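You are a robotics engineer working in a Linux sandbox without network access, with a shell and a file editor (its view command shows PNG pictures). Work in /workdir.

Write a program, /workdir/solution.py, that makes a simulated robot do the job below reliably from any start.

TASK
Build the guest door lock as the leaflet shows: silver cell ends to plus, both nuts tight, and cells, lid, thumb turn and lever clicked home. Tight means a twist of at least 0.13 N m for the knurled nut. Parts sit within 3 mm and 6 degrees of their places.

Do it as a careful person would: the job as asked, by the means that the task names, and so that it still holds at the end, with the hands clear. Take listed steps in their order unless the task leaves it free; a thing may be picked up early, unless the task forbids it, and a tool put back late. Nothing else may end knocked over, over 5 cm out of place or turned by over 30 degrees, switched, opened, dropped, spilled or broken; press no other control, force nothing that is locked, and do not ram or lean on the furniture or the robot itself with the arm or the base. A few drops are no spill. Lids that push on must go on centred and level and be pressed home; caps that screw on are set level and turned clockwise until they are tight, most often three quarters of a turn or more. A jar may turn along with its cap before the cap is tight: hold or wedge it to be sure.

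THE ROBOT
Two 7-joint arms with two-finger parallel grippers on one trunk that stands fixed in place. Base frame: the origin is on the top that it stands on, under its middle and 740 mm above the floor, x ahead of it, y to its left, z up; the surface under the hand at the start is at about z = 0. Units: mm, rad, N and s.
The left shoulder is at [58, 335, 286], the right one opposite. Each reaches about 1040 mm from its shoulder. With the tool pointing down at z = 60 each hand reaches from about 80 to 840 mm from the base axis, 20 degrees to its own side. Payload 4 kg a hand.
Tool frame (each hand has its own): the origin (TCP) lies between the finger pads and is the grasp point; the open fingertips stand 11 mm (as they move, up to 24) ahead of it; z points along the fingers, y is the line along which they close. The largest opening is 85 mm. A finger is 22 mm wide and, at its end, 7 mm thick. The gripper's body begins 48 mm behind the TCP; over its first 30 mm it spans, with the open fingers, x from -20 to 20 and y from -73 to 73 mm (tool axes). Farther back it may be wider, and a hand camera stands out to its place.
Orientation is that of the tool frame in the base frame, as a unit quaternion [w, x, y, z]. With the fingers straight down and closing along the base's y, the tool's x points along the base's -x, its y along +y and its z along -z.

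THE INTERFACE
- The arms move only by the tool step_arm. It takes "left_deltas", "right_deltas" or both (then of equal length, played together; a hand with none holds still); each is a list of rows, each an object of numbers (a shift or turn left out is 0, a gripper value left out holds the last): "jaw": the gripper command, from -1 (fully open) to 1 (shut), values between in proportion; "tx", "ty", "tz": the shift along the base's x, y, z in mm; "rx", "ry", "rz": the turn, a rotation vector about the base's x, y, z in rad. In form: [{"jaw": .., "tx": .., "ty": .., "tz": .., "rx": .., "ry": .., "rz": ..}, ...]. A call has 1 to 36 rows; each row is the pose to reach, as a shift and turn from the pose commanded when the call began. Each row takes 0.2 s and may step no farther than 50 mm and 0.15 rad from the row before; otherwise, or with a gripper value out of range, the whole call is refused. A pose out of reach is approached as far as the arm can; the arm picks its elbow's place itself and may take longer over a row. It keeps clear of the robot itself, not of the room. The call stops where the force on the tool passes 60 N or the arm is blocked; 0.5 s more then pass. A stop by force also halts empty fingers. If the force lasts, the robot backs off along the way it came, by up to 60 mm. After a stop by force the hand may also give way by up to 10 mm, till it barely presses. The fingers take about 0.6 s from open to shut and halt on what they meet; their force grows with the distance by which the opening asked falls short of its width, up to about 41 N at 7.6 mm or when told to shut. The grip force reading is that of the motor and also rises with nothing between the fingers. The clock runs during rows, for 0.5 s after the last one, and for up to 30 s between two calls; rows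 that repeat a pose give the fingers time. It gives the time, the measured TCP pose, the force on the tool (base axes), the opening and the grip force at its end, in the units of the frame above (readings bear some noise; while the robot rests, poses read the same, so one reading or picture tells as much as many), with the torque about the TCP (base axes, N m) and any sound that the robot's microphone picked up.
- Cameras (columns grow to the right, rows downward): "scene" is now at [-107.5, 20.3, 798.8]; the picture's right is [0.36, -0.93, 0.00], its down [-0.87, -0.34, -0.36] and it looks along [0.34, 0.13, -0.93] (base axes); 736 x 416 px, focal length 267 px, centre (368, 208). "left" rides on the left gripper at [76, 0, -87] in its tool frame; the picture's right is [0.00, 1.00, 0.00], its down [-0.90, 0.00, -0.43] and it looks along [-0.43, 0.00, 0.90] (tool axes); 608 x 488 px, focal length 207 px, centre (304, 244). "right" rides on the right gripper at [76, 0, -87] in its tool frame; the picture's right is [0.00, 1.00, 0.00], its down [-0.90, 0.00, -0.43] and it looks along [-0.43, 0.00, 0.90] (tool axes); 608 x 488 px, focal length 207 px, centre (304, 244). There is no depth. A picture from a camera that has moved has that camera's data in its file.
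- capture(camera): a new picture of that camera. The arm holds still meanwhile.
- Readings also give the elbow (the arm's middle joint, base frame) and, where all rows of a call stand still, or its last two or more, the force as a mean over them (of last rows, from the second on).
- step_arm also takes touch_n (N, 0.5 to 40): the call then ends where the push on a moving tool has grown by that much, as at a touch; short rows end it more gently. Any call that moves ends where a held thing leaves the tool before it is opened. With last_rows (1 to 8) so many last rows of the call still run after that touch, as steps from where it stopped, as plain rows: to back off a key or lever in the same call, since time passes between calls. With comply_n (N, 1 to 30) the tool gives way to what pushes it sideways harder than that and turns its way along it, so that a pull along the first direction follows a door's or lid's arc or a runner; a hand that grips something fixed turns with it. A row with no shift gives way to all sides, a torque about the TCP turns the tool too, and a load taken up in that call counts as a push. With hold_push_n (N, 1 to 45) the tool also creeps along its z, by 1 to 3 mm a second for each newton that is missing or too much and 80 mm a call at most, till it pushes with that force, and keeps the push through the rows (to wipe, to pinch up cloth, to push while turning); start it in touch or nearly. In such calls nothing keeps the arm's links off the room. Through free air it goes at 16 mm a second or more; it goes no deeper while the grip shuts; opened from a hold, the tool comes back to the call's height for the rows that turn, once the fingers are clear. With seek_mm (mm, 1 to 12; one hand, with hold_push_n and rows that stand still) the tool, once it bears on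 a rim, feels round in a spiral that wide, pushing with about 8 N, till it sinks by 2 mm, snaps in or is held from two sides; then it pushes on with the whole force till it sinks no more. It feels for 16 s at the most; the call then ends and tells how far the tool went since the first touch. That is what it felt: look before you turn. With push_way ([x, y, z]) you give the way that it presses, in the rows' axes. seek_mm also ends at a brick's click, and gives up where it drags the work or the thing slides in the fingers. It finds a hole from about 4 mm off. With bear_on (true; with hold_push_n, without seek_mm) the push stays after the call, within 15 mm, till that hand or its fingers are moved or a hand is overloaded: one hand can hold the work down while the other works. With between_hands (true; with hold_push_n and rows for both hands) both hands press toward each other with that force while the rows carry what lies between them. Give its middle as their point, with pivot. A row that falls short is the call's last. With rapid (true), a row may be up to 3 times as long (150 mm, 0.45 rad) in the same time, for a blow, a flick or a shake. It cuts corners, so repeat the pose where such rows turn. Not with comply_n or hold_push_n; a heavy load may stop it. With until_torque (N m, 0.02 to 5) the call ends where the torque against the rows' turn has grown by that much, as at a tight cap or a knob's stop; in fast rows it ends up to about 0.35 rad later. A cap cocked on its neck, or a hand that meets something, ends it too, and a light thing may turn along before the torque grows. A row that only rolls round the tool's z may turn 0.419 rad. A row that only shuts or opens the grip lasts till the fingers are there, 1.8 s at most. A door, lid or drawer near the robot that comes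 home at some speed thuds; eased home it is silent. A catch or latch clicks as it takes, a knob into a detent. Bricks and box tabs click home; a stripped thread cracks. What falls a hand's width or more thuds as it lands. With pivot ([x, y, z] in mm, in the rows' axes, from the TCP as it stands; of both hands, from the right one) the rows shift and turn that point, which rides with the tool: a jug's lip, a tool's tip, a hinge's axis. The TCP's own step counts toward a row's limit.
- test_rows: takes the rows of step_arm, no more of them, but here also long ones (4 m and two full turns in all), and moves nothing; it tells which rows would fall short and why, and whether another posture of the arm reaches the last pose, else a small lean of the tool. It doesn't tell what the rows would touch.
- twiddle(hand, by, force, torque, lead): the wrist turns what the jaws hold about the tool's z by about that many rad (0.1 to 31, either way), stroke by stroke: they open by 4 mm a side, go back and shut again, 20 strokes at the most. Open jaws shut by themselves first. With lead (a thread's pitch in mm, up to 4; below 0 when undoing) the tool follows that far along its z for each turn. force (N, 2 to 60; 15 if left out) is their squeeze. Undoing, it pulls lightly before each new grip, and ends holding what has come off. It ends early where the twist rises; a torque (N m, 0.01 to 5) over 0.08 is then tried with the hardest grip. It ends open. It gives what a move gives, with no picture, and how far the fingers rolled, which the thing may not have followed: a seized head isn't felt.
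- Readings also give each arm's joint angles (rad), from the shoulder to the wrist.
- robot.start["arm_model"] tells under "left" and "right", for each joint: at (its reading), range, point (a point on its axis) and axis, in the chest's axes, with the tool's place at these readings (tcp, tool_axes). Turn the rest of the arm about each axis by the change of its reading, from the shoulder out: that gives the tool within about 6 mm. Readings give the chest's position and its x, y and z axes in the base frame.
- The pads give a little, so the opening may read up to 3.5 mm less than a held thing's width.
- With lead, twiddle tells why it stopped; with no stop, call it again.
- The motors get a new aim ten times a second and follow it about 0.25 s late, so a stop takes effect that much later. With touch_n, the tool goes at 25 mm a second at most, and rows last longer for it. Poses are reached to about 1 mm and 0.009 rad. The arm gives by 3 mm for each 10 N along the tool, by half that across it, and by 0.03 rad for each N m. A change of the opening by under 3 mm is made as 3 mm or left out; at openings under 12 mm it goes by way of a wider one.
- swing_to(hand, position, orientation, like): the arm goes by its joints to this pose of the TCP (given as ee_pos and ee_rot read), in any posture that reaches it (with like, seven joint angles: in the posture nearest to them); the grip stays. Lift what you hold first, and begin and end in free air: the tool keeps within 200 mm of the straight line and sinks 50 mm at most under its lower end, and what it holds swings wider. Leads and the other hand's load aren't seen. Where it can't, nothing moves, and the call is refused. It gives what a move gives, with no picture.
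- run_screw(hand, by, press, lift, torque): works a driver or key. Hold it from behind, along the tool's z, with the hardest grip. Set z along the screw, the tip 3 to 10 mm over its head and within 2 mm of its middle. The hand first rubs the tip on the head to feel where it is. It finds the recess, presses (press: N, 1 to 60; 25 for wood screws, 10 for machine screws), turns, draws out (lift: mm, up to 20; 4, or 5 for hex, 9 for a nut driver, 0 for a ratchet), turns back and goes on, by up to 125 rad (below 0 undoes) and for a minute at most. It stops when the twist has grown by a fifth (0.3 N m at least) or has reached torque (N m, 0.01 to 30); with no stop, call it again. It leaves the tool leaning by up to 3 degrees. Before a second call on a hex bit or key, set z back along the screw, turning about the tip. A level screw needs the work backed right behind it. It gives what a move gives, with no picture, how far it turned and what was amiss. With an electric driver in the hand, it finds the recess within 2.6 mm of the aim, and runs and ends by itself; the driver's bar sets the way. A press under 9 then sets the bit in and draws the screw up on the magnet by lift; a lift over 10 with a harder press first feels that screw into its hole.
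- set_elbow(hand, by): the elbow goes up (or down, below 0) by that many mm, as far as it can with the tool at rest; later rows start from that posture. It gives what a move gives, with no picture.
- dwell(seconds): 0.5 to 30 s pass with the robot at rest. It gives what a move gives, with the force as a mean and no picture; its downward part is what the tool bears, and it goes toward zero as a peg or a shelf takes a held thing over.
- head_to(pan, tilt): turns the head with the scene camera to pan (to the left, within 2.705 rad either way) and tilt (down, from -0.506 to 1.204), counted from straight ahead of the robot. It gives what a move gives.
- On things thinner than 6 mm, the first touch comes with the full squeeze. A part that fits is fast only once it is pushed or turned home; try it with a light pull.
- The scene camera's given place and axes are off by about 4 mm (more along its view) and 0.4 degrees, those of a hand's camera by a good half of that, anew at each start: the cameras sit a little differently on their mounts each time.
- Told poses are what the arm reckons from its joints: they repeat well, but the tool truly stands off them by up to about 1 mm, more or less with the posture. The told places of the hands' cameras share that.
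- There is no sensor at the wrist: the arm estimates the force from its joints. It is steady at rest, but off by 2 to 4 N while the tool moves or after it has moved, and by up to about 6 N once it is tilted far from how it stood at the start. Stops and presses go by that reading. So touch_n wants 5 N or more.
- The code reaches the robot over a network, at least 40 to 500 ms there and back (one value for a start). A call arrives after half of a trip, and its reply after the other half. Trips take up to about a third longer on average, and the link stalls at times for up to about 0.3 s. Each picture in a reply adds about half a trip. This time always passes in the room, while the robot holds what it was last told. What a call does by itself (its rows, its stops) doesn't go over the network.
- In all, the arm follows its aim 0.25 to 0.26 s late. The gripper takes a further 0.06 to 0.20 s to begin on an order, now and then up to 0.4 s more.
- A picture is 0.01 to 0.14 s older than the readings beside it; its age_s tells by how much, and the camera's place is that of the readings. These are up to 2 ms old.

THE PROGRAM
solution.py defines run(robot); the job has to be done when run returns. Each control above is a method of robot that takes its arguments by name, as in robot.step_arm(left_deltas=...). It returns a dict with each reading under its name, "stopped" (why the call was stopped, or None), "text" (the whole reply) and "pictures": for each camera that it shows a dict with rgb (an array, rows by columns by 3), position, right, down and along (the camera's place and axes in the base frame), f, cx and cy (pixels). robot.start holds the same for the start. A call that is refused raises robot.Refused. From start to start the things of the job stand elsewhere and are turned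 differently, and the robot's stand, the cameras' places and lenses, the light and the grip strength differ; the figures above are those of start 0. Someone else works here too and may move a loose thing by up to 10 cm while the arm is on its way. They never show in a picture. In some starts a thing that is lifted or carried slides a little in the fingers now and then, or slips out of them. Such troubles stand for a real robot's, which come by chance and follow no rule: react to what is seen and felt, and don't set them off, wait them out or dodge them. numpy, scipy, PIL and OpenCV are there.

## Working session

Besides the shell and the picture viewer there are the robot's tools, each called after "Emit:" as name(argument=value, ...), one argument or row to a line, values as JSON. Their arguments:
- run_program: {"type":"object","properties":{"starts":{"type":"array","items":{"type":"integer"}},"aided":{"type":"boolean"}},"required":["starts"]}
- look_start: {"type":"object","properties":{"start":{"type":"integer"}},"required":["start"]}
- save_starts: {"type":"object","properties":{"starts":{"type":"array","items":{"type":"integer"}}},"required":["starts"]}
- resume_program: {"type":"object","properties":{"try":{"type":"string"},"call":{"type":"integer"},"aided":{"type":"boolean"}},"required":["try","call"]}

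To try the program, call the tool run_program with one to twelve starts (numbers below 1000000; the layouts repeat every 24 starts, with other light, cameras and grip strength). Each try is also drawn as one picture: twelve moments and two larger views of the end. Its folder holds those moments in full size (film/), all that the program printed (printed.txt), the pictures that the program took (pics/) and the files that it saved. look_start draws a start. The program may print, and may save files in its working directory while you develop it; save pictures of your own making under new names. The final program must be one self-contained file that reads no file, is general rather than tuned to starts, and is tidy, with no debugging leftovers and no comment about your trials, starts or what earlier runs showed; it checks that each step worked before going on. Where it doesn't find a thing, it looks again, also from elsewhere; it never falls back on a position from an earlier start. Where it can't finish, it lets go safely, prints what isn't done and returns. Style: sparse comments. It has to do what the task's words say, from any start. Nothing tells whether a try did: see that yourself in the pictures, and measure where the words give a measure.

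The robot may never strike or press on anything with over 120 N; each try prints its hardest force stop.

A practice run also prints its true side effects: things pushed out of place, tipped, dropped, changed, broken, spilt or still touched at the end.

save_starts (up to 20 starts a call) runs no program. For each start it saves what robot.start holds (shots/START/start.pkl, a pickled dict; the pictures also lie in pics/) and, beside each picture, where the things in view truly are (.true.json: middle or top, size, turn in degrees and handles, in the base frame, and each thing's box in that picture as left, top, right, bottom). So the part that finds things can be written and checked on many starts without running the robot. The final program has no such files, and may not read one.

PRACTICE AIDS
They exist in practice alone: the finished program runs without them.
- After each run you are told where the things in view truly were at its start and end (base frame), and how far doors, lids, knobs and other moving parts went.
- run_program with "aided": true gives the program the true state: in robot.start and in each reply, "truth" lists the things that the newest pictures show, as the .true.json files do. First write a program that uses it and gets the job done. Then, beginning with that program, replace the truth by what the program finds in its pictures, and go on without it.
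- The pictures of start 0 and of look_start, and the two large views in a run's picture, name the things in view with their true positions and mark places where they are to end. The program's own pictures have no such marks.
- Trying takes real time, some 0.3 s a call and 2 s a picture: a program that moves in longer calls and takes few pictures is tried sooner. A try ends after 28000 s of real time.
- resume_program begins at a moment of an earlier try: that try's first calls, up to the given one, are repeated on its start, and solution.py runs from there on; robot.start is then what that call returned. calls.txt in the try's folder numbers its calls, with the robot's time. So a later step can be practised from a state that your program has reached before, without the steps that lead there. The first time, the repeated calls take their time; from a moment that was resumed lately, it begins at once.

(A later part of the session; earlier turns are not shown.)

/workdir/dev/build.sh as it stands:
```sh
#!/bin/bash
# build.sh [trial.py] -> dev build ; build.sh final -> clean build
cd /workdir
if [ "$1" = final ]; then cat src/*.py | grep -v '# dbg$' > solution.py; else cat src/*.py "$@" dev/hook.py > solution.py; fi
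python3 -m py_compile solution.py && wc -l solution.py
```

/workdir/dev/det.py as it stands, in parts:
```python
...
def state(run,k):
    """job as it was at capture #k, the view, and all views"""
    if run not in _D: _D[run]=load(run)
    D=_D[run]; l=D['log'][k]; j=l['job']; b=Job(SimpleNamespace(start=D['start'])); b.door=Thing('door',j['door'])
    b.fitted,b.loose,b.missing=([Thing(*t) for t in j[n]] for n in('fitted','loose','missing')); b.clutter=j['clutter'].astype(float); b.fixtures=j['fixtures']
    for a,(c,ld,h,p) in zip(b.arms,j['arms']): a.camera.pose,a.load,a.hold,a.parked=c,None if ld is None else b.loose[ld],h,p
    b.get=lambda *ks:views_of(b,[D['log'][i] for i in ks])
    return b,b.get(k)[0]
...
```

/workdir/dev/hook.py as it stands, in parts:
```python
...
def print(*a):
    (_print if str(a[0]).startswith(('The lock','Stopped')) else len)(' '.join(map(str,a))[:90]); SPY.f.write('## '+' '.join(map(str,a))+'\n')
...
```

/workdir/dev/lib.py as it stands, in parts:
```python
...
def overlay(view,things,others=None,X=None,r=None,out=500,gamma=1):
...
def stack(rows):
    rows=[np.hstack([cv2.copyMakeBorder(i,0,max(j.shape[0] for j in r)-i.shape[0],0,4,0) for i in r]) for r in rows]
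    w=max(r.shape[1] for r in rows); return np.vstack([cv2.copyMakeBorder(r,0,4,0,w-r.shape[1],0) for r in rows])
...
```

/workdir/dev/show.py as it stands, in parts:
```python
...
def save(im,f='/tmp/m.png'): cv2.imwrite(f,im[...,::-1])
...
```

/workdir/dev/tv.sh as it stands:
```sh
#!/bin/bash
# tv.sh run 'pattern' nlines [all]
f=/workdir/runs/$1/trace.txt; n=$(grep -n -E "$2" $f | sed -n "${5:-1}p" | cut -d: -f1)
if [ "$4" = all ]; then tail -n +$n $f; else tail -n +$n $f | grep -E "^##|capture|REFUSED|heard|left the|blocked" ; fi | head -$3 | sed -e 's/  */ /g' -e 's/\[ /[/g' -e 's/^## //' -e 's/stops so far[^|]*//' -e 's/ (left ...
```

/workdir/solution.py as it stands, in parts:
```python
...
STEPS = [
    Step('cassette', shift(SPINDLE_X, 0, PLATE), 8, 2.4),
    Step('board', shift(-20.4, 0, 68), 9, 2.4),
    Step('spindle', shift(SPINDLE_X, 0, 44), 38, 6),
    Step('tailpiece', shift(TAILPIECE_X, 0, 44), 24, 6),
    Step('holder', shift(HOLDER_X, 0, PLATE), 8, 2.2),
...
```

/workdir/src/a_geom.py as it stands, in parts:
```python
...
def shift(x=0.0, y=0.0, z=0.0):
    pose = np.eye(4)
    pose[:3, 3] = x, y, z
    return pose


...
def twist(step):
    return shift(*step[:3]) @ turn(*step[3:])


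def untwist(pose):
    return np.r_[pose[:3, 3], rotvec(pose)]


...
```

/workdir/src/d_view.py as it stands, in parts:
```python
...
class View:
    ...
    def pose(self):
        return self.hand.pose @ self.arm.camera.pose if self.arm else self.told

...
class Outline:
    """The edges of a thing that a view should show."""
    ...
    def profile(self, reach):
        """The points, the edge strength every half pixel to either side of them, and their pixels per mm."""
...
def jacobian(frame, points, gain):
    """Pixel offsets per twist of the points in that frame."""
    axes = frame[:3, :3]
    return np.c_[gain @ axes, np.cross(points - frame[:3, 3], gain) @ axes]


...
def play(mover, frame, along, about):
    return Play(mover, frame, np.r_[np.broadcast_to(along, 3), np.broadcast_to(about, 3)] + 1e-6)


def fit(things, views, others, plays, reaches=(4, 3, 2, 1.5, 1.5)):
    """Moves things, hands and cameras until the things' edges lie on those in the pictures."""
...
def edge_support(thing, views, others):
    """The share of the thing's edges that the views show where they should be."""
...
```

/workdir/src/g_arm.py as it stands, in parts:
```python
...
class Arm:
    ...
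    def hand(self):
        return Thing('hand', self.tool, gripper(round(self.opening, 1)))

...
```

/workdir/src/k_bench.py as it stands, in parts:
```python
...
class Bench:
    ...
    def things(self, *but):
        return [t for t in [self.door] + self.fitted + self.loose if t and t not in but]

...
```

```bash
cd /workdir; cat src/k_bench.py src/m_search.py
```

```text
# ---------------------------------------------------------------- the bench

CORNER, CELL, CELLS = np.array([-150.0, -1100.0]), 5.0, (210, 400)
TALLEST = 340.0
GROUND = np.dstack([np.dstack(np.indices(CELLS)) * CELL + CORNER + CELL / 2, np.zeros(CELLS)])


def cells_of(points):
    return tuple(np.clip((points[:, :2] - CORNER) / CELL, 0, np.array(CELLS) - 1).astype(int).T)


def tips(tool, opening):
    return tool @ shift(z=tip_reach(opening))


class Bench:
    """What stands where, and the ways between it."""

    def __init__(self, robot):
        self.robot, self.reading = robot, robot.start
        self.arms = [Arm(self, side) for side in ('left', 'right')]
        self.body = Thing('body', np.eye(4), Shape(
            [post(*arm.shoulder[:2], 52, (0, 350), 'white') for arm in self.arms]
            + [post(0, 0, 56, (0, 120), 'grey'), box((-60, 60), 32, (0, 400), 'grey')]))
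        self.door, self.fitted, self.loose = None, [], []
        self.missing = [Thing(kind, None) for kind in KIT]
        self.clutter = np.zeros(CELLS)  # how deep a place lies within things that are not of the kit
        self.fixtures = np.zeros(CELLS, bool)  # where the large ones of these stand
        self.bad_tools = []

    @property
    def middle(self):
        return self.door.pose[:3, 3] if self.door else np.array([300.0, 0, 0])

    def things(self, *but):
        return [t for t in [self.door] + self.fitted + self.loose if t and t not in but]

    def other(self, arm):
        return self.arms[arm is self.arms[0]]

    def shunned(self, arm, tool):
        return any(arm is a and norm(tool[:3, 3] - t[:3, 3]) < 12 and angle_between(tool, t) < 0.2
                   for a, t in self.bad_tools)

    def crowding(self, tool, opening, *but):
        """How near the hand comes to things at this pose, as a cost."""
        points = apply(tool, gripper(round(opening, 1)).skin)
        gaps = np.array([t.gap(points, 8) for t in self.things(*but) if norm(t.middle - tool[:3, 3]) < 400] + [8])
        body = self.body.gap(points, 30)
        if gaps.min() < 0.7 or points[:, 2].min() < 1 or body < 6:
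            return np.inf
        return 2 * ((1 - gaps / 8) ** 2).sum() + 2 * (1 - body / 30) + self.buried(points) / 8

    def buried(self, points):
        """How far the points lie under a safe height over the clutter."""
        depth = self.clutter[cells_of(points)]
        return (np.minimum(2 * depth + 50, TALLEST) - points[:, 2])[depth > 0].max(initial=0)

    def over_fixtures(self, tool):
        return self.fixtures[cells_of(apply(tool, gripper(85.0).skin))].any()

    def relief(self, *but):
        """A map of the heights of everything on the bench."""
        heights = np.minimum(2 * self.clutter + 20 * (self.clutter > 0), TALLEST)
        for thing in self.things(*but):
            points = thing.skin
            np.maximum.at(heights, cells_of(points), points[:, 2])
        return maximum_filter(heights, 3)

    def free_spots(self, part):
        """Clear places on the bench, near the part and in easy reach."""
        points = GROUND.reshape(-1, 3)
        free = (self.relief(part) == 0) & (self.body.shape.distance(points) > 40).reshape(CELLS)
        room = distance_transform_edt(free).ravel() * CELL
        stretch = np.maximum(np.abs(cdist(points[:, :2], [arm.shoulder[:2] for arm in self.arms]) - 440) - 150, 0)
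        merit = np.minimum(room, part.shape.radius + 60) - 0.1 * norm(points - part.middle, axis=1)
        merit -= 0.4 * np.maximum(150 - points[:, 0], 0) + 1000 * (room < part.shape.radius / 2 + 12)
        spots = []
        for far in [stretch.min(1)] * 3 + [stretch.max(1)] * 3:
            spots.append(points[(merit - far).argmax(), :2])
            merit[norm(points[:, :2] - spots[-1], axis=1) < 100] = -np.inf
        return spots

    def has_room(self, part, pose):
        points = apply(pose, part.shape.skin)
        return not self.clutter[cells_of(points)].any() and all(t.gap(points) > 12 for t in self.things(part))

    def go_over(self, arm, tool):
        """Brings the empty hand to the travel height over a pose."""
        self.other(arm).park()
        joints = arm.joints_for(aloft(tool), tool)
        arm.rise()
        if np.abs(joints - arm.joints).max() < 0.25:
            return unstopped(arm.move(aloft(tool)))
        path = [arm.chain(q)[1] for q in np.linspace(arm.joints, joints, 12)[1:-1]]
        if any(self.buried(apply(pose, gripper(85.0).skin)) or self.over_fixtures(pose) for pose in path):
            arm.park()
        arm.swing(aloft(tool), joints)

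    def carry(self, arm, goal):
        """Takes the load to a pose, low over what lies on the way. It is turned half way there."""
        self.other(arm).park()
        if lean(arm.tool) + lean(goal) > 1.3:
            return self.carry_high(arm, goal)
        first, last = arm.joints, arm.joints_for(goal)
        route = lambda a, b, count: [arm.chain(q)[1] for q in np.linspace(a, b, count)]
        path = route(first, last, 20)
        spin = sum(rotvec(inv(a) @ b)[2] for a, b in zip(path, path[1:])) * arm.signs[6]
        before, after = (first + last) / 2, (first + last) / 2
        if abs(spin) > 0.35:
            before[6], after[6] = np.clip(before[6] + np.array([-spin, spin]) / 2, -2.9, 2.9)
        count = len(line(path[0], path[1:], 2.0, np.inf)) // 20 + 2
        path = route(first, before, count) + route(before, after, 15) + route(after, last, count)
        heights = maximum_filter(self.relief(arm.load), 7).clip(28)
        points = np.vstack([gripper(round(arm.opening)).skin[::3], apply(arm.hold, arm.load.shape.skin)])
        needs = []
        for pose in path:
            world = apply(pose, points)
            needs.append(min(300, pose[2, 3] + 12 + (heights[cells_of(world)] - world[:, 2]).max()))
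        needs = np.r_[max(needs[0], arm.tool[2, 3] + 20), needs[1:count], max(needs[count:-count]), needs[-count:]]
        needs[-1] = max(needs[-1], goal[2, 3])
        rows = np.arange(len(needs))
        levels = (maximum_filter(needs, 3) - 14 * np.abs(rows - rows[:, None])).max(1)
        there, on_from = ([raised(pose, z - pose[2, 3]) for pose, z in zip(path[part], levels[part])]
                          for part in (slice(count), slice(-count, None)))
        up = raised(arm.tool, levels[0] - arm.tool[2, 3])
        poses = line(arm.tool, [up], 12) + line(up, there[1:], 45)
        if after[6] != before[6]:
            unstopped(arm.rows(poses))
            arm.roll(after[6] - before[6])
            poses = []
        poses += line(poses[-1] if poses else arm.tool, on_from[1:], 45) + line(on_from[-1], [goal], 15)
        unstopped(arm.rows(poses + [goal] * 2))

    def carry_high(self, arm, goal):
        """For a hand that leans far: in rows, the elbow would swing out."""
        unstopped(arm.move(aloft(raised(arm.tool, 20)), step=15))
        arm.swing(aloft(goal), arm.joints_for(aloft(goal), goal))
        unstopped(arm.move(goal, step=15, rest=2))

    def look_from(self, arm, tool):
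        self.go_over(arm, tool)
        unstopped(arm.move(tool, rest=2, opening=85))
        return arm.look()

    def shown(self, arm, tool, points):
        """The share of the points that the hand's camera would see from that pose."""
        camera = tool @ arm.camera.pose
        local, eye = apply(inv(camera), points), camera[:3, 3]
        seen = (np.abs(local[:, :2]) < local[:, 2:] * [1.25, 1.0]).all(1)
        for thing in [self.body, self.door, Thing('hand', tool, gripper(85.0)), *self.fitted]:
            seen[thing.cast(eye, unit(points - eye), norm(local, axis=1) - 3)[0]] = False
        return seen.mean()

    def viewpoint(self, arms, x, y, z, yaws, points=None):
        """The easiest arm and tool pose over that spot for a picture, of the points if there are any."""
        best = np.inf, None, None
        for (rank, yaw), arm in itertools.product(enumerate(yaws), arms):
            tool = flat(x, y, z, yaw) @ DOWN @ shift(x=-40)
            cost = arm.posture(aloft(tool), tool)[1] + 0.4 * rank + norm(tool[:2, 3] - arm.shoulder[:2]) / 500
            if cost < best[0] and not self.over_fixtures(tool) and (points is None or self.shown(arm, tool, points) > 0.7):
                cost += 3 * self.crowding(tool, 85.0)
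                best = min(best, (cost, arm, tool), key=lambda entry: entry[0])
        return best[1:]

# ---------------------------------------------------------------- keeping track of things

SURE, LIKELY = 1.2, 0.7
GLANCES = np.array([0, 0.6, -0.6, 1.2, -1.2, 1.6, -1.6])
ASIDES = [0 * X] + [apply(turn(z=k * pi / 4), far * X) for far in (70, 140, 230) for k in (0, 1, -1, 2, -2, 3, -3, 4)]


def turned(thing, angle, axis=Z):
    """The thing, turned about one of its own axes."""
    centre = thing.shape.middle + [2.5 * (thing.kind == 'holder'), 0, 0]
    return Thing(thing.kind, thing.pose @ shift(*centre) @ turn(*angle * axis) @ shift(*-centre))


def best_of(thing, canvases):
    """The pictures that show most of a thing."""
    counts = np.array([len(canvas.gains(thing)[0]) for canvas in canvases])
    return [canvases[k] for k in np.argsort(-counts)[:4] if counts[k] >= counts.max() / 6]


class Lookout(Bench):
    def canvases(self, views, *but):
        return [Canvas(view, self.things(*but)) for view in views]

    def base_of(self, thing):
        """What the thing stands in or on, if anything."""
        kind, place = STANDS.get(thing.kind, (None, None))
        return next((t for t in self.loose if t.kind == kind and abs(thing.pose[2, 2]) > 0.9
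                     and t.gap(thing.skin) < 1), None)

    def riders(self, base):
        return [t for t in self.loose if self.base_of(t) is base]

    def forget(self, thing):
        for gone in [t for t in self.loose if t is thing] + self.riders(thing):
            self.loose.remove(gone)
            self.missing.append(gone)

    def note(self, thing):
        self.missing.remove(thing)
        self.loose.append(thing)
        near = norm(GROUND - thing.middle, axis=2) < thing.shape.radius + 20
        if self.clutter[near].max(initial=0) < thing.shape.radius + 15:
            self.clutter[near] = 0

    def match(self, thing, canvases, *but):
        """How well the pictures bear a thing out, up to 2."""
        views = [canvas.view for canvas in canvases]
        edges = edge_support(thing, views, self.things(thing, *but))
        thing.dbg = colour_match(thing, canvases), edges, strangeness(thing, canvases)  # dbg
        if thing.kind in STANDS and abs(thing.pose[2, 2]) > 0.9:
            return 3 * edges
        wrong_side = (thing.kind in PRINTED and abs(thing.pose[2, 2]) > 0.9
                      and has_print(thing, views) != (thing.pose[2, 2] > 0))
        return colour_match(thing, canvases) + edges - strangeness(thing, canvases) - 0.35 * wrong_side

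    def orient(self, thing, canvases):
        """Turns a thing whose ends differ the way that the pictures show. Tells whether it was otherwise."""
        count = {'board': 4, 'holder': 2, 'cell': 2, 'cover': 2, 'lid': 2}.get(thing.kind, 1)
        if count == 1:
            return False
        options = [turned(thing, 2 * pi * k / count) for k in range(count)]
        scores = np.array([self.match(t, canvases, thing) for t in options])
        if thing.kind == 'lid':
            scores += [3 * lettering(t, [canvas.view for canvas in canvases]) for t in options]
        if thing.kind == 'holder':
            scores += [red_tab(t, canvases) for t in options]
        thing.margin = np.diff(np.sort(scores)[-2:])[0]  # dbg
        scores[0] += 0.003
        thing.pose = options[scores.argmax()].pose
        return scores.argmax() > 0

    def examine(self, thing, canvases, give=0.0):
        """Fits a lying thing to the pictures that show most of it. Its height may be off by give."""
        canvases = best_of(thing, canvases)
        views, others = [canvas.view for canvas in canvases], self.things(thing)
        frame, tilt = shift(*thing.middle), give / thing.shape.radius
        span = max(8, thing.shape.radius / 6)
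        sweep(thing, views, others, frame, (span, span, 0, 0, 0, min(0.2, span / thing.shape.radius)))
        for _ in range(2):
            fit([thing], views, others, [play(thing, frame, (5, 5, 0.2 + give), (tilt, tilt, 0.2))], (4, 3, 2, 1.5))
            if not self.orient(thing, canvases) and not give:
                break
        if thing.kind == 'cell':
            thing.pose = turned(thing, -np.arctan2(*thing.pose[2, 1:3]), X).pose
        return self.match(thing, canvases)

    def floor_under(self, points):
        """The heights of what lies under the points."""
        eye = points.mean(0) + 1e6 * UP
        rays = (points - eye) / norm(points - eye, axis=1)[:, None]
        far = eye[2] / -rays[:, 2]
        for thing in self.things():
            met, reach, *_ = thing.cast(eye, rays, far)
            far[met] = reach
        return eye[2] + far * rays[:, 2]

    def resting(self, kind, pose):
        """The poses in which a thing might come to rest there, each with how far its height is in doubt."""
        points = apply(pose, SHAPES[kind].skin)
        floor, centre = self.floor_under(points), points.mean(0)
        levels = np.unique(np.percentile(floor, (10, 70), method='nearest').round())
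        found = [(raised(pose, level - points[:, 2].min()), 0) for level in levels]
        if 1 < np.ptp(floor) < SHAPES[kind].radius / 2:
            x, y, _ = (points - centre).T
            rise, *tilts = linprog([1, 2, 2, 2, 2], -np.c_[np.ones(len(x)), y, -x, -y, x], points[:, 2] - floor,
                                   bounds=[(None, None)] + [(0, 0.3)] * 4).x
            tilt = turn(tilts[0] - tilts[2], tilts[1] - tilts[3])
            found.append((shift(*centre + rise * UP) @ tilt @ shift(*-centre) @ pose, 2))
        return found

    def sightings(self, kind, canvases, ground, fresh):
        """Where a thing seems to be, as (match, thing), best first. While fresh, things lie as they were laid out."""
        base, place = STANDS.get(kind, (None, None))
        stands = [Thing(kind, t.pose @ same @ place) for t in self.loose if t.kind == base for same in alike(base)]
        found = [(self.match(t, best_of(t, canvases)), t) for t in stands]
        ups = RESTS[kind][:(kind not in PINS) + (kind == 'lever') if fresh else None]
        count = 2 + 2 * sum(t.kind == kind for t in self.missing)
        seeds = sorted([s for up in ups for s in likely_poses(kind, up, canvases, ground, count)], key=lambda s: -s[0])
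        for score, seed in seeds[:count + len(ups)]:
            centre = apply(seed, SHAPES[kind].middle)
            if score < max(0.0, 0.3 * seeds[0][0]) or self.fixtures[cells_of(centre[None])]:
                continue
            doubt = 0.08 * (not fresh and seed[2, :3] @ ups[0] < 0.9)
            spins = 10 if SHAPES[kind].radius < 25 and abs(seed[2, 2]) < 0.9 else 1
            for yaw in np.linspace(0, 2 * pi, spins, False):
                for pose, give in self.resting(kind, flat(*centre, yaw) @ shift(*-centre) @ seed):
                    guess = Thing(kind, pose)
                    found.append((self.examine(guess, canvases, give) - 0.03 * give - doubt, guess))
        found.sort(key=lambda pair: -pair[0])
        self.log.append((kind, fresh, [(q, t, 0) for q, t in found]))  # dbg
        return [(match, t) for k, (match, t) in enumerate(found) if all(t.gap(u.skin) > 0 for _, u in found[:k])]

    def ground(self, centre, reach):
        """A grid of points around a centre, on top of what is known to lie there."""
        axes = [np.arange(c - r, c + r, 3.0) for c, r in zip(centre[:2], np.broadcast_to(reach, 2))]
        plan = np.stack(np.meshgrid(*axes, indexing='ij'), -1)
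        heights = minimum_filter(self.relief(), 5) * (self.clutter == 0)
        return np.dstack([plan, heights[cells_of(plan.reshape(-1, 2))].reshape(plan.shape[:2])])

    def search(self, canvases, centre, reach, fresh=False):
        """Finds what is missing within reach of a point, the sure and large things first. Returns the doubtful."""
        while canvases:
            ground, kinds = self.ground(centre, reach), [t.kind for t in self.missing]
            seen = {kind: self.sightings(kind, canvases, ground, fresh) for kind in dict.fromkeys(kinds)}
            pool = [pair for kind, found in seen.items() for pair in found[:kinds.count(kind)] if pair[0] > LIKELY]
            if not pool:
                return seen
            least, taken = min(SURE, max(match for match, _ in pool) - 0.15), []
            for match, guess in sorted(pool, key=lambda pair: -pair[1].shape.radius):
                if match > least and all(t.gap(guess.skin) > 3 for t in taken):
                    thing = next(t for t in self.missing if t.kind == guess.kind)
                    thing.pose = guess.pose
                    thing.dbg, thing.margin = guess.dbg, getattr(guess, 'margin', 9)  # dbg
                    self.note(thing)
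                    taken.append(thing)
            for canvas in canvases:
                canvas.paint(*taken)
        return {}

    def map_clutter(self, canvases):
        """Marks the ground that nothing known explains. Returns the large patches of it, with what lies behind them."""
        points = GROUND.reshape(-1, 3)
        odd, weights = np.zeros(len(points)), np.full(len(points), 0.01)
        for canvas in canvases:
            seen, at, weight = canvas.locate(points)
            odd[seen] += weight * (1 - canvas.explained[at])
            weights[seen] += weight
        odd = cv2.morphologyEx(np.uint8(odd > 0.6 * weights).reshape(CELLS), cv2.MORPH_OPEN, np.ones((3, 3)))
        _, labels, stats, _ = cv2.connectedComponentsWithStats(odd)
        large = np.uint8(odd * (stats[labels, cv2.CC_STAT_AREA] > 600))
        centre, size = ((self.middle[:2] - CORNER) / CELL)[::-1], CELLS[::-1]
        behind = np.maximum.accumulate(cv2.warpPolar(large, (300, 720), centre, 300, cv2.WARP_FILL_OUTLIERS), 1)
        behind = cv2.warpPolar(behind, size, centre, 300, cv2.WARP_INVERSE_MAP | cv2.WARP_FILL_OUTLIERS)
        self.clutter = CELL * distance_transform_edt(odd | behind)
        return (large | behind) > 0

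    def overview(self, pan=0.0):
        for arm in self.arms:
            arm.park()
        self.robot.head_to(pan=pan, tilt=1.1)
        return View(self.robot.capture(camera='scene')['pictures']['scene'], self)

    def find_door(self):
        for pan in (0.0, -0.5, 0.5):
            view = self.overview(pan)
            canvases, found = self.canvases([view]), []
            for (_, pose), flip in itertools.product(likely_poses('door', Z, canvases, GROUND + 25 * UP, 2), (0, pi)):
                door = Thing('door', raised(pose, -25) @ turn(z=flip))
                sweep(door, [view], [], door.pose, (20, 20, 0, 0, 0, 0.08))
                fit([door], [view], [], [play(door, door.pose, (10, 10, 0.1), (0, 0, 0.1))])
                found.append((colour_match(door, canvases) + edge_support(door, [view], []), door))
            match, door = max(found, key=lambda pair: pair[0])
            if match > 1:
                self.door = door
                return view
        raise Trouble('the door is not to be seen')

    def view_door(self, arm):
        """Poses for pictures of the door at four turns of the hand."""
        door, tools = self.door, []
        for quarter, wanted in enumerate((40, -110, -70, 80)):
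            yaw = yaw_of(door.pose) + quarter * pi / 2
            for x in sorted(np.arange(-180, 181, 20), key=lambda x: abs(x - wanted)):
                tool = self.viewpoint([arm], *apply(door.pose, (x, 0, 0))[:2], 150, (yaw, yaw + 0.5, yaw - 0.5))[1]
                if tool is not None:
                    tools.append(tool)
                    break
        return tools

    def calibrate(self, views):
        """Finds the door, and where the cameras truly sit on the hands."""
        door, hands = self.door, [v.hand for v in views]
        plays = lambda: ([play(door, door.pose, (10, 10, 0.3), (0, 0, 0.05))]
                         + [play(arm.camera, MOUNT, (2, 2, 3), 0.004) for arm in self.arms])
        sweep(door, views, [], door.pose, (18, 18, 0, 0, 0, 0.04), 19)
        for _ in range(3):
            fit([door] + hands, views, [], plays(), (8, 6, 5, 4))
        fit([door] + hands, views, [], plays() + [play(hand, hand.pose, 0.4, 0.001) for hand in hands])
        print('door', door.pose[:3, 3], np.degrees(yaw_of(door.pose)), edge_support(door, views, []), *[untwist(inv(MOUNT) @ arm.camera.pose) * [1, 1, 1, 1e3, 1e3, 1e3] for arm in self.arms])  # dbg

    def pictures(self, stops):
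        """Pictures from these (arm, tool pose) pairs, as far as they can be reached."""
        views, stops = [], [(arm, tool) for arm, tool in stops if arm]
        for arm, tool in sorted(stops, key=lambda s: (s[0].parked, s[0].sign, s[0].posture(aloft(s[1]), s[1])[0][6])):
            with contextlib.suppress(Trouble):
                views.append(self.look_from(arm, tool))
        return views

    def tour(self, spots, z):
        """Stops for pictures of spots, given from the door. The hand looks at the far ones from beyond them."""
        return [self.viewpoint(self.arms, *self.middle[:2] + (x, y), z, pi * (x > 0) + GLANCES) for x, y in spots]

    def survey(self):
        overview = self.find_door()
        stops = self.tour(itertools.product((190, -120), (-460, -230, 230, 460)), 230)
        stops += [(arm, tool) for arm in self.arms for tool in self.view_door(arm)]
        self.map_clutter(self.canvases([overview]))
        views = self.pictures(stops)
        self.calibrate(views)
        for _ in range(2):
            rests = [t for t in self.loose if t.kind == 'rest']
            for thing in [t for t in self.loose if t.kind in GRIPS and any(rest.gap(t.skin) < 3 for rest in rests)]:
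                self.forget(thing)
            self.search(self.canvases(views), self.middle + (40, 0, 0), (350, 650), fresh=True)
        self.fixtures = self.map_clutter(self.canvases(views + [overview]))
        print('missing', [t.kind for t in self.missing], 'weak', [(t.kind, round(float(sum(t.dbg[:2]) - t.dbg[2]), 2)) for t in self.loose if sum(t.dbg[:2]) - t.dbg[2] < 0.9 and t.kind not in STANDS])  # dbg

    def close_ups(self, point, z, yaw):
        """Pictures of a point from two sides, with the hand over it and at that height where it can be."""
        at_hand, stops = [arm for arm in self.arms if not arm.parked], []
        points = point + 10 * np.array([0 * X, X, Y, -X, -Y])
        points[:, 2] = self.floor_under(points) + 6
        for yaws in (yaw + GLANCES, yaw + pi + GLANCES):
            tries = itertools.product(ASIDES, (at_hand, self.arms), (z, z + 45, TRAVEL_Z))
            found = (self.viewpoint(arms, *(point + aside)[:2], height, yaws, points) for aside, arms, height in tries)
            stops.append(next((stop for stop in found if stop[0]), (None, None)))
        return self.pictures(stops)

    def look_round(self, point):
        """Searches near a point, and takes a closer look at what it finds."""
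        trace('look near', point)  # dbg
        before, views = list(self.loose), self.close_ups(point, 170, 0)
        self.search(self.canvases(views), point, 170)
        for thing in [t for t in self.loose if t not in before and t.kind in GRIPS and not self.base_of(t)]:
            trace('  found', thing.kind, thing.middle, 'up', thing.pose[2, :3], np.array(thing.dbg), SPY.off(thing))  # dbg
            self.forget(thing)
            views += self.close_ups(thing.middle, thing.skin[:, 2].max() + 70, pi / 2)
            self.search(self.canvases(views), thing.middle, 40 + thing.shape.radius)
            for t in self.loose[-1:]: trace('  closer', t.kind, t.middle, 'up', t.pose[2, :3], np.array(t.dbg), SPY.off(t))  # dbg

    def look_for(self, thing):
        self.forget(thing)
        self.look_round(thing.middle)

    def hunt(self, kind):
        """The loose things of a kind. Failing any, it looks all over the bench."""
        known = lambda: [t for t in self.loose if t.kind == kind]
        for offset, z in ((0, 210), (60, 170), (-60, 170)):
            if known():
                break
            trace('look all over', kind)  # dbg
            spots = itertools.product((170 + offset / 2, -140 + offset), np.linspace(-480, 480, 5) + offset)
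            canvases = self.canvases(self.pictures(self.tour(spots, z)))
            doubtful = [t for _, t in self.search(canvases, self.middle, (400, 700)).get(kind, [])[:2]]
            for lead in known() + doubtful + [t for t in self.missing if t.kind == kind and t.pose is not None]:
                if lead in self.loose or not known():
                    self.look_for(lead)
        if not known():
            raise Trouble(f'the {kind} is not to be found')
        return known()

    def confirm(self, part, view):
        """Fits a part to a close picture, and looks for neighbours that have gone. Tells whether all is as it was."""
        canvas, = self.canvases([view])
        gone = [t for t in self.loose if canvas.lacks(t)]
        for thing in gone:
            trace('gone', thing.kind, thing.middle)  # dbg
            self.forget(thing)
        if gone:
            self.search(self.canvases([view]), part.middle, 250)
            return False
        base = self.base_of(part) or part
        first, riders = base.pose, self.riders(base)
        self.forget(base)
        canvases = self.canvases([view])
        match = self.examine(base, canvases, 2.0 * (self.floor_under(base.skin).max() > 1))
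        others = self.sightings(base.kind, canvases, self.ground(base.middle, 130), False)
        trace('  confirm', base.kind, round(float(match), 2), np.array(base.dbg), untwist(inv(first) @ base.pose)[[0, 1, 2, 5]], [round(float(q), 2) for q, _ in others[:2]], SPY.off(base))  # dbg
        if others and others[0][0] > max(match + 0.2, LIKELY + 0.1):
            match, base.pose = others[0][0], others[0][1].pose
        if max(match, edge_support(base, [view], self.things())) < LIKELY / 2:
            raise Lost(part, 'it is not where it was')
        self.note(base)
        for rider in riders:
            rider.pose = base.pose @ inv(first) @ rider.pose
            self.note(rider)
        if base is not part and self.match(part, canvases) < 0.4:
            raise Lost(part, 'it is not where it was')
        return norm((base.pose - first)[:3, 3]) < 5 and angle_between(base.pose, first) < 0.25
```

```bash
cd /workdir; cat dev/det.py; cat dev/hook.py; cat dev/p; cat dev/sub.py
```

```text
from lib import *
import io,contextlib,os
DOORS={0:(295,50),1:(295,-50),2:(295,-350),3:(295,-50),4:(245,0),5:(245,-200),6:(295,-250),7:(245,-100),8:(245,-300),9:(295,-150),10:(295,-350),11:(295,-250)}
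exec(open('/workdir/dev/aid.py').read().split('def _find_door')[0])
def load(run):
    f=open(f'/workdir/runs/{run}/log.pkl','rb'); D=pickle.load(f)
    if 'log' in D: return D
    D=dict(start=D,log=[])
    with contextlib.suppress(EOFError):
        while 1: D['log'].append(pickle.load(f))
    return D
def views_of(b,L):
    V=[]
    for l in L:
        a=[a for a in b.arms if a.side==l['h']]; b.reading=l['last']
        v=View(l['pic'],b,a[0] if a else None); v.truth=l['truth']; v.tag=l['tag']; V.append(v)
    return V
def surveyed(run):
    D=load(run); b=Job(SimpleNamespace(start=D['start'])); s=int(run.split('start')[1])%24
    L=D['log'][:1]+[l for l in D['log'][:18] if l['h']!='scene'][:16]; V=views_of(b,L); b.scene=V[0]; V=V[1:]
    c=f'/workdir/runs/{run}/cal.pkl'
    if os.path.exists(c):
        d,cams,hands=pickle.load(open(c,'rb')); b.door=Thing('door',d)
        for a,p in zip(b.arms,cams): a.camera.pose=p
        for v,p in zip(V,hands): v.hand.pose=p
    else:
        b.door=Thing('door',deg(*DOORS[s],-90)); b.calibrate(V)
        pickle.dump((b.door.pose,[a.camera.pose for a in b.arms],[v.hand.pose for v in V]),open(c,'wb'))
    seen=[]
    for l in L[::-1]:
        for t in l['truth'] or []:
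            if not any(u['name']==t['name'] and (t['name'] not in('lock cell','knurled nut') or norm(np.subtract(u['centre'],t['centre']))<10) for u in seen): seen.append(t)
    b.truth=seen
    return b,V
def true_things(run,b,V):
    c=f'/workdir/runs/{run}/true.pkl'
    if os.path.exists(c): return sum([[Thing('rest',p)] if k=='cell rest' else [Thing('rest',p@turn(z=pi/2)),Thing('prop',p@turn(z=pi/2)@STANDS['prop'][1])] if k=='lever rest' else [Thing(k,p)] for k,p in pickle.load(open(c,'rb'))],[])
    T=[th for th in (from_truth(t,V) for t in b.truth if t['name']!='leaflet') if th]
    for t in T:
        if t.kind=='lever rest': t.pose=t.pose@turn(z=0)
        vs=sorted(V,key=lambda v:norm(v.pose[:3,3]-t.middle))[:5]
        k=.15 if t.kind=='lever' else .002
        fit([t],vs,T+[b.door],[play(t,shift(*t.middle),(1,1,.3 if k<.1 else 3),(k,k,.02))])
    pickle.dump([(t.kind,t.pose) for t in T],open(c,'wb')); return T
PAL=np.array([[200,230,255],[160,40,20],[230,140,60],[230,220,0],[0,200,0],[0,60,255],[255,0,0],[120,120,120],[-40,-40,-40],[-80,-80,-80],[100,100,100]],float)
def lookim(C): return cv2.resize(np.uint8((C.looks@PAL).clip(0,255).reshape(*C.size[::-1],3)),tuple(C.view.size),interpolation=0)
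def crop(view,im,X,r,out=240):
    uv,z=view.project(X); k=out/(2*r*view.f/z)
    return cv2.warpAffine(im,np.array([[k,0,out/2-k*uv[0]],[0,k,out/2-k*uv[1]]]),(out,out),flags=cv2.INTER_LINEAR)
def peek(s,kinds,n=3,found=False):
    run=f'016_start{s}' if s<48 else f'017_start{s}'; b,V=surveyed(run); T=true_things(run,b,V); C=b.canvases(V); R=[]
    F=[Thing(k,p) for k,p in pickle.load(open(f'/tmp/found_{s}.pkl','rb'))]
    for kind in kinds:
        kind,i=(kind,0) if isinstance(kind,str) else kind
        t=[u for u in T if u.kind==kind][i]; row=[]; r=t.shape.radius*1.3+20
        for c in best_of(t,C)[:n]: row+=[overlay(c.view,[u for u in F if u.kind==kind] if found else [],F,t.middle,r,240),crop(c.view,lookim(c),t.middle,r)]
        R.append(row)
    return R
def run_of(s): return s if '_' in str(s) else f'016_start{s}' if int(s)<48 else f'017_start{s}'
ALLS=[*range(24,36),48,49,50,51,52,53,54,56,57,58,59]

_D={}
def state(run,k):
    """job as it was at capture #k, the view, and all views"""
    if run not in _D: _D[run]=load(run)
    D=_D[run]; l=D['log'][k]; j=l['job']; b=Job(SimpleNamespace(start=D['start'])); b.door=Thing('door',j['door'])
    b.fitted,b.loose,b.missing=([Thing(*t) for t in j[n]] for n in('fitted','loose','missing')); b.clutter=j['clutter'].astype(float); b.fixtures=j['fixtures']
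    for a,(c,ld,h,p) in zip(b.arms,j['arms']): a.camera.pose,a.load,a.hold,a.parked=c,None if ld is None else b.loose[ld],h,p
    b.get=lambda *ks:views_of(b,[D['log'][i] for i in ks])
    return b,b.get(k)[0]
def truths(v,kind): return [(t['centre'],t['yaw'],t['tilt'],t['foot_top_z']) for t in v.truth or [] if NAMES.get(t['name'])==kind]


import pickle as _pk, time as _tm, traceback as _tb
Lookout.log=type('L',(),{'append':lambda s,x:0})()
NAMES={'spring cassette':'cassette','lock circuit board':'board','square spindle':'spindle','brass tailpiece':'tailpiece','cell holder':'holder','lock cover':'cover','lock cell':'cell','knurled nut':'nut','battery lid':'lid','thumb turn':'thumb turn','door lever':'lever','lever rest':'rest','cell rest':'rest','spindle block':'block'}
def _snap():
    j=globals().get('JOB')
    if not j or not j.door: return None
    ls=lambda T:[(t.kind,t.pose) for t in T]
    return dict(door=j.door.pose,fitted=ls(j.fitted),loose=ls(j.loose),missing=ls(j.missing),clutter=j.clutter.astype('f2'),fixtures=j.fixtures,
        arms=[(a.camera.pose,j.loose.index(a.load) if a.load in j.loose else None,a.hold,a.parked) for a in j.arms])
class _Cap(BaseException): pass
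class _Spy:
    def __init__(s, robot):
        s._r=robot; s.start=robot.start; s.Refused=robot.Refused; s.k=0; s.lf=open('log.pkl','wb'); _pk.dump(robot.start,s.lf); s.last=robot.start; s.n=0; s.truth=robot.start.get('truth'); s.f=open('trace.txt','w'); s.t0=_tm.time()
    def off(s,part):
        c=[t for t in s.truth or [] if NAMES.get(t['name'])==part.kind]
        if not c: return ''
        t=min(c,key=lambda t:norm(part.middle-t['centre']))
        return f"TRUE{np.round(t['centre']-part.middle,1)} yaw{t['yaw']} tilt{t['tilt']} z{t['foot_top_z']}"
    def __getattr__(s,name):
        def f(**k):
            if s.last['time']>globals().get('CAP',2500) or _tm.time()-s.t0>4500: _print('CAP reached'); raise _Cap()
            try: r=getattr(s._r,name)(**k)
            except s.Refused as e:
                s.f.write(f'   REFUSED {name} {e}\n'); raise
            s.n+=1
            if r.get('truth') is not None: s.truth=r['truth']
            if name=='capture':
                c=k['camera']; _pk.dump(dict(n=s.n,h=c,pic=r['pictures'][c],last={a:b for a,b in s.last.items() if a not in('pictures','text','arm_model')},truth=r.get('truth'),tag=globals().get('TAG'),job=_snap()),s.lf); s.lf.flush(); s.k+=1
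                s.f.write(f'{s.n} capture {c} #{s.k-1}\n')
            elif name=='test_rows': s.f.write(f"{s.n} test {r['text'][:150]}\n")
            else:
                s.last=r; h=k.get('hand') or ('left' if 'left_deltas' in k else 'right')
                known=('time','left_','right_','chest','head pan','left joints','right joints')
                extra=' | '.join(l for l in r['text'].split('\n') if not l.startswith(known))
                o={a:b for a,b in k.items() if not a.endswith('deltas') and a not in('hand','like','orientation','position')}
                s.f.write(f"{s.n} t{r['time']} {name[:5]} {h[0]} {o or ''} p{r[h+'_ee_pos']} F{r[h+'_contact_force']} w{r[h+'_opening']} g{r[h+'_finger_force']} ey{r[h+'_elbow'][1]} {extra.replace('the force on the tool changed by as much as was asked','TOUCH').split('; the commanded')[0][:330]}\n")
            s.f.flush()
            return r
        return f
_print=print
def print(*a):
    (_print if str(a[0]).startswith(('The lock','Stopped')) else len)(' '.join(map(str,a))[:90]); SPY.f.write('## '+' '.join(map(str,a))+'\n')
def trace(*a): SPY.f.write('## '+' '.join(map(str,a))+'\n')
_run=run
def run(robot):
    global SPY
    SPY=_Spy(robot); np.set_printoptions(precision=2,suppress=True,linewidth=170)
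    try: globals().get('trial',_run)(SPY)
    except _Cap: pass
    finally:
        import resource; _print('real %.0f s, cpu %.0f s, %d MB'%(_tm.time()-SPY.t0,_tm.process_time(),resource.getrusage(0).ru_maxrss/1024))
#!/bin/bash
# run a snippet from stdin with lib loaded
cd /workdir/dev; { echo "from lib import *"; cat; } > /workdir/dev/_snip$$.py; python3 _snip$$.py; rm _snip$$.py
import glob
def path(f): return f if f.startswith('/') else glob.glob(f'/workdir/src/{f}_*.py')[0]
def sub(f,a,b):
    f=path(f); s=open(f).read()
    if s.count(a)!=1: print('SUB FAILED',f,s.count(a),repr(a[:90])); return
    open(f,'w').write(s.replace(a,b))
def put(f,first,nxt,text):
    """replace from first up to (not including) nxt"""
    f=path(f); s=open(f).read()
    try: a=s.index(first); b=s.index(nxt,a+5) if nxt else len(s)
    except ValueError: print('PUT FAILED',f,first,nxt); return
    open(f,'w').write(s[:a]+text+s[b:])
```

```bash
cd /workdir; grep -n -E 'holder' runs/023_start222/trace.txt | head -20; dev/tv.sh 023_start222 'plan holder' 40 | cut -c1-220 | head -60
```

```text
170:## plan holder direct right 2.4 lean 0.00 0.00 58 [ 423.81 -187.46   26.07] [ 295.   -342.61   91.49] TRUE[-0.4 -0.2  1.3] yaw-14.0 tilt0 z[0.0, 14.0]
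175:##   confirm holder 1.49 [0.97 0.68 0.15] [-0.62 -0.56  0.37  0.  ] [1.49, -0.04] TRUE[0.4 0.4 1. ] yaw-14.0 tilt0 z[0.0, 14.0]
plan holder direct right 2.4 lean 0.00 0.00 58 [423.81 -187.46 26.07] [295. -342.61 91.49] TRUE[-0.4 -0.2 1.3] yaw-14.0 tilt0 z[0.0, 14.0]
 right #33
confirm holder 1.49 [0.97 0.68 0.15] [-0.62 -0.56 0.37 0. ] [1.49, -0.04] TRUE[0.4 0.4 1. ] yaw-14.0 tilt0 z[0.0, 14.0]
at [0.06 0.26 -0.06 0.01 -0. 0. ]
 right #34
in hand [-0.17 0.04 2.38 0.28 15.12 0.29] [0.26, 0.42] TRUE[0.1 0.3 4. ] yaw-90.0 tilt12 z[71.0, 109.0]
 right #35
in hand [0.26 0.06 -0.53 -0.15 -0.68 -0.05] [0.43, 0.44] TRUE[0.2 -0.1 3.3] yaw-90.0 tilt4 z[82.0, 103.0]
heights [0.19 0.79] [-5.96 5.87] [1.2 -2.1 3.4]
 right #36
 right #37
seated [0.16 0.13 0.15 -0.06 -0.76 0.25] support 0.33 TRUE[-6. 7.1 3.9] yaw-91.0 tilt0 z[68.0, 82.0]
plan cell direct right 1.2 lean 0.00 0.00 28 [344.21 195.37 28.47] [306.01 -315.41 103.08] TRUE[0.8 -0.4 0.1] yaw-11.0 tilt0 z[0.0, 14.0]
 right #38
confirm cell 1.3 [0.87 0.52 0.1 ] [-0.03 0.4 -0.03 0.01] [1.3] TRUE[0.7 -0.8 0.2] yaw-11.0 tilt0 z[0.0, 14.0]
at [-0.09 -0.11 -0.66 0. 0. -0. ]
 right #39
in hand [0.03 -0.05 -0.28 0. 0.02 -0.03] [0.62, 0.62] TRUE[-0. -0.9 0.8] yaw-90.0 tilt1 z[93.0, 108.0]
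cell [1.13 0.29 11.75]
again
 right #40
in hand [0.19 0.08 -0.34 -0. -0.03 -0.21] [0.62, 0.62] TRUE[-0.2 -0.6 0.4] yaw-90.0 tilt1 z[93.0, 107.0]
cell [0.6 0.09 11.97]
again
cell: it does not go in
look near [462.49 -270.44 6.86]
 right #41
 right #42
found cell [462.56 -270.45 6.8 ] up [0. -0. 1.] [0.92 0.7 0.03] TRUE[0.4 -1.5 0.2] yaw-90.0 tilt0 z[0.0, 14.0]
 right #43
 right #44
closer cell [462.57 -270.68 6.77] up [0. -0. 1.] [0.92 0.7 0.02] TRUE[0.4 -1.3 0.2] yaw-90.0 tilt0 z[0.0, 14.0]
plan cell direct right 1.2 lean 0.00 0.00 28 [462.57 -270.68 28.37] [306.01 -315.41 103.08] TRUE[0.4 -1.3 0.2] yaw-90.0 tilt0 z[0.0, 14.0]
 right #45
confirm cell 1.58 [0.91 0.67 0. ] [0.12 0. -0.02 0. ] [1.58] TRUE[0.4 -1.2 0.3] yaw-90.0 tilt0 z[0.0, 14.0]
at [0.4 0.43 0.05 0. -0. 0. ]
 right #46
in hand [-0.35 -0.14 0.42 0.01 0.14 -0.19] [0.6, 0.62] TRUE[0.4 -1.3 0.4] yaw-90.0 tilt2 z[93.0, 107.0]
cell [0.79 -0.14 11.28]
again
```

```bash
cd /workdir; export OMP_NUM_THREADS=1; cat dev/lib.py | head -60; dev/build.sh; cd dev; ./p <<'EOF'
from det import *
b,v=state('023_start222',36); V=b.get(36,37)
for v in V: fit([b.door],[v],b.things(b.door),[play(v.hand,v.hand.pose,1.0,0.002)])
seat=b.door.pose@STEPS[4].seat
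part=[t for t in b.loose if t.kind=='holder'][0]; part.pose=seat
R=[[overlay(v,[part],b.things(),part.middle,90,420) for v in V]]
oth=b.things(part)
print('nominal',edge_support(part,V,oth))
part.pose=shift(-6,7.1,4)@seat
print('true',edge_support(part,V,oth))
fit([part],V,oth,[play(part,shift(*part.middle),2,.04)]); print(edge_support(part,V,oth), untwist(inv(seat)@part.pose))
R.append([overlay(v,[part],b.things(),part.middle,90,420) for v in V])
save(stack(R))
EOF
```

```text
import glob, sys, pickle, json
sys.path.insert(0,'/workdir/dev')
for _f in sorted(glob.glob('/workdir/src/*.py')):
    exec(compile(open(_f).read(),_f,'exec'))
from show import mont, save
trace=print
SPY=SimpleNamespace(off=lambda p:'')
Lookout.log=[]
np.set_printoptions(precision=2,suppress=True,linewidth=170)
def quat(q,p):
    T=np.eye(4); T[:3,:3]=Rotation.from_quat([*q[1:],q[0]]).as_matrix(); T[:3,3]=p; return T
class FakeArm:
    def __init__(s): s.camera=SimpleNamespace(pose=MOUNT.copy()); s.opening=85.1
    mount=property(lambda s:s.camera.pose,lambda s,v:setattr(s.camera,'pose',v))
def overlay(view,things,others=None,X=None,r=None,out=500,gamma=1):
    if X is None: X=things[0].middle; r=r or things[0].shape.radius*1.15
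    uv,z=view.project(X); k=out/(2*r*view.f/z)
    M=np.array([[k,0,out/2-k*uv[0]],[0,k,out/2-k*uv[1]]])
    im=cv2.warpAffine((255*(view.rgb/255)**gamma).astype('u1'),M,(out,out),flags=cv2.INTER_CUBIC)
    for t in things:
        o=Outline(t,view,others if others is not None else things)
        if not len(o.points): continue
        p=view.project(apply(t.pose,o.points))[0]@M[:,:2].T+M[:,2]
        for q,w in zip(p,o.weight): cv2.circle(im,(int(q[0]*8),int(q[1]*8)),7,(255,0,255) if w>.3 else (0,255,255),-1,cv2.LINE_AA,3)
    return im
def metrology(thing,views,others=[],free=True,cam=False,fingers=0,sig=1.0,lock=(),reaches=(5,4,3,2,2,1.5,1.5,1.5,1.5),vs=(.3,.001),pose_sig=(50,50,1e-3,1e-5,1e-5,1)):
    """fit pose, solids' spans, camera mount and small per-view offsets"""
    sh=thing.shape; n=len(sh.solids); lo0,hi0=sh.lo.copy(),sh.hi.copy(); arm=views[0].arm
    base=[v.hand.pose.copy() for v in views]; pose0=thing.pose.copy()
    N=12+6*n+6*len(views)
    for it,reach in enumerate(reaches):
        sh=thing.shape; H=np.zeros((N,N)); g=np.zeros(N); rs=[]
        for vi,v in enumerate(views):
            o=Outline(thing,v,others)
            if len(o.points)<3: continue
            X,off,cl,gain=o.measure(reach); w=o.weight*cl*robust(off,reach)/.3**2
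            J=np.zeros((len(X),N)); J[:,:6]=jacobian(thing.pose,X,gain); J[:,6:12]=-jacobian(v.pose,X,gain)
            J[:,12+6*n+6*vi:18+6*n+6*vi]=-jacobian(v.hand.pose,X,gain)
            u=(o.points-sh.lo[o.solid])/(sh.hi-sh.lo)[o.solid]; gl=gain@thing.pose[:3,:3]
            for k in range(3):
                J[np.arange(len(X)),12+6*o.solid+k]=gl[:,k]*(1-u[:,k]); J[np.arange(len(X)),15+6*o.solid+k]=gl[:,k]*u[:,k]
            H+=J.T@(J*w[:,None]); g+=J.T@(w*off); rs.append(np.sqrt((w*off**2).sum()/w.sum()))
        s=sig if free and it>=2 else 1e-4
        S=np.r_[pose_sig,np.array([3,3,3,.006,.006,.006])*(1 if cam else 1e-5),np.full(6*n,s),np.tile(np.repeat(vs,3),len(views))]
        for i,k in lock: S[12+6*i+k]=1e-4
        x=np.r_[untwist(inv(pose0)@thing.pose),untwist(inv(MOUNT)@arm.mount)*cam,np.c_[sh.lo-lo0,sh.hi-hi0].ravel(),np.ravel([untwist(inv(b)@v.hand.pose) for b,v in zip(base,views)])]
        H+=np.diag(1/S**2); g-=x/S**2
        def tie(d):
            r=np.zeros(N)
            for k,c in d.items(): r[k]=c
            H[:]+=np.outer(r,r)*1e6
        for i,so in enumerate(sh.solids):
            b=12+6*i
            for k in range(3):
                if so.hi[k]-so.lo[k]<.1: tie({b+k:1,b+3+k:-1})
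            if so.axis is not None:
                u,v=(so.axis+1)%3,(so.axis+2)%3; tie({b+u:1,b+3+u:-1,b+v:-1,b+3+v:1})
        zs=[(12+6*i+2+3*e,(lo0,hi0)[e][i,2]) for i in range(n) for e in (0,1)]
        for (a,za),(b,zb) in itertools.combinations(zs,2):
            if abs(za-zb)<1e-6: tie({a:1,b:-1})
2130 solution.py
nominal 0.2876373124022493
true 0.33682207178644463
0.612353024018754 [-6.68 -6.15  2.83  0.04 -0.01 -0.02]
```

View /tmp/m.png

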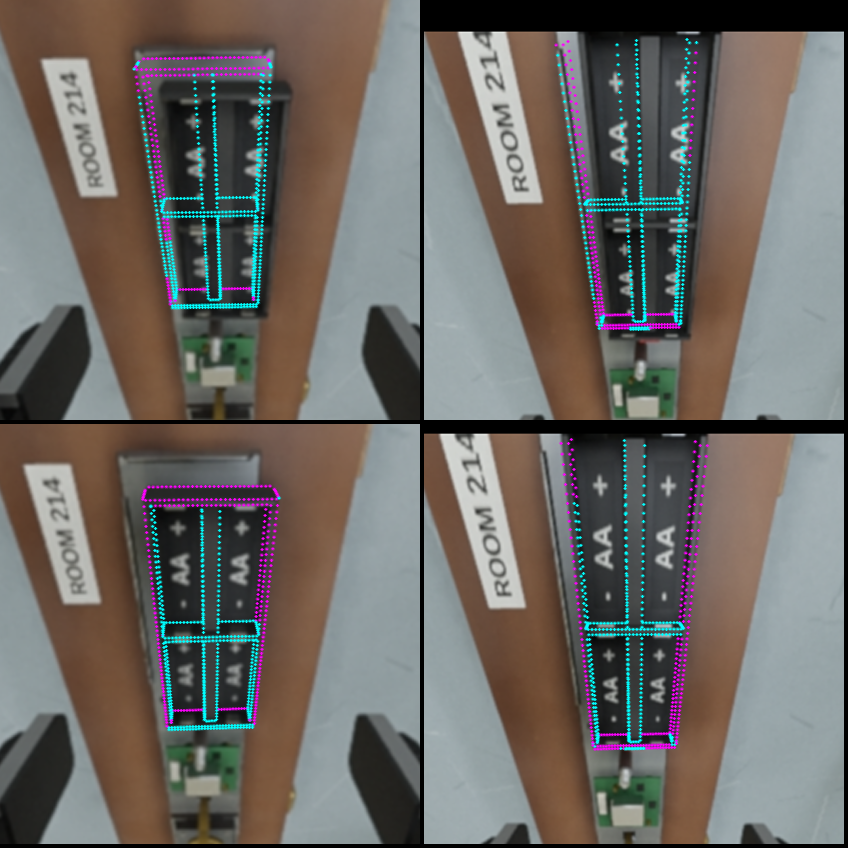

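```bash
cd /workdir/dev; export OMP_NUM_THREADS=1; ./p <<'EOF'
from det import *
import time
b,v=state('023_start222',36); V=b.get(36,37)
for v in V: fit([b.door],[v],b.things(b.door),[play(v.hand,v.hand.pose,1.0,0.002)])
seat=b.door.pose@STEPS[4].seat
part=[t for t in b.loose if t.kind=='holder'][0]; part.pose=seat
oth=b.things(part)
frame=shift(*part.middle); spans=(9,9,7,0,0,.09)
axes = [np.linspace(-s, s, 11) if s else [0.0] for s in spans]
grid = np.array(list(itertools.product(*axes))); score = np.zeros(len(grid))
for view in V:
    outline = Outline(part, view, oth)
    world, strength, gain = outline.profile(24)
    merit = uniform_filter1d(strength ** 2 / (strength ** 2 + 150), 3, axis=1)
    rows = np.arange(0, len(world), len(world) // 400 + 1)
    at = np.rint(2 * grid @ jacobian(frame, world, gain)[rows].T).astype(int) + merit.shape[1] // 2
    score += merit[rows, np.clip(at, 0, merit.shape[1] - 1)] @ outline.weight[rows]
S=score.reshape([len(a) for a in axes]); pk=np.flatnonzero((S==maximum_filter(S,3)).ravel()); pk=pk[np.argsort(-score[pk])][:10]
for k in pk:
    part.pose=frame@twist(grid[k])@inv(frame)@seat
    t=time.time(); fit([part],V,oth,[play(part,frame,(2,2,1.5),.04)])
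    print(grid[k],round(score[k],1),round(edge_support(part,V,oth),2),untwist(inv(frame)@part.pose@inv(seat)@frame),round(time.time()-t,2))
EOF
```

```text
[-5.4  7.2  1.4  0.   0.   0. ] 74.0 0.4 [-5.42  7.42  0.67 -0.    0.03  0.  ] 0.34
[ 1.8   7.2   1.4   0.    0.   -0.02] 71.0 0.36 [ 1.57  7.38  0.53  0.    0.   -0.02] 0.36
[-5.4   9.   -4.2   0.    0.   -0.02] 70.8 0.56 [-5.28  9.34 -4.2  -0.   -0.05 -0.01] 0.38
[ 1.8   9.   -4.2   0.    0.    0.02] 69.4 0.38 [ 1.7   9.62 -5.45 -0.01  0.04  0.01] 0.37
[-7.2   5.4   5.6   0.    0.   -0.02] 68.9 0.6 [-6.54  6.55  3.   -0.01  0.03 -0.02] 0.29
[-3.6   7.2   0.    0.    0.   -0.07] 68.4 0.36 [-3.81  7.14  1.17 -0.   -0.06 -0.07] 0.28
[ 3.6   9.   -5.6   0.    0.   -0.02] 67.4 0.26 [ 2.9   9.83 -7.13 -0.    0.08 -0.02] 0.3
[-1.8   9.   -5.6   0.    0.   -0.07] 64.4 0.3 [-2.13  9.   -4.92 -0.01 -0.02 -0.08] 0.29
[1.8 5.4 5.6 0.  0.  0. ] 64.3 0.34 [ 2.02  5.84  4.86 -0.02 -0.04 -0.01] 0.27
[-7.2  -3.6   5.6   0.    0.   -0.02] 55.4 0.44 [-6.79 -3.25  3.83  0.02  0.06 -0.01] 0.27
```

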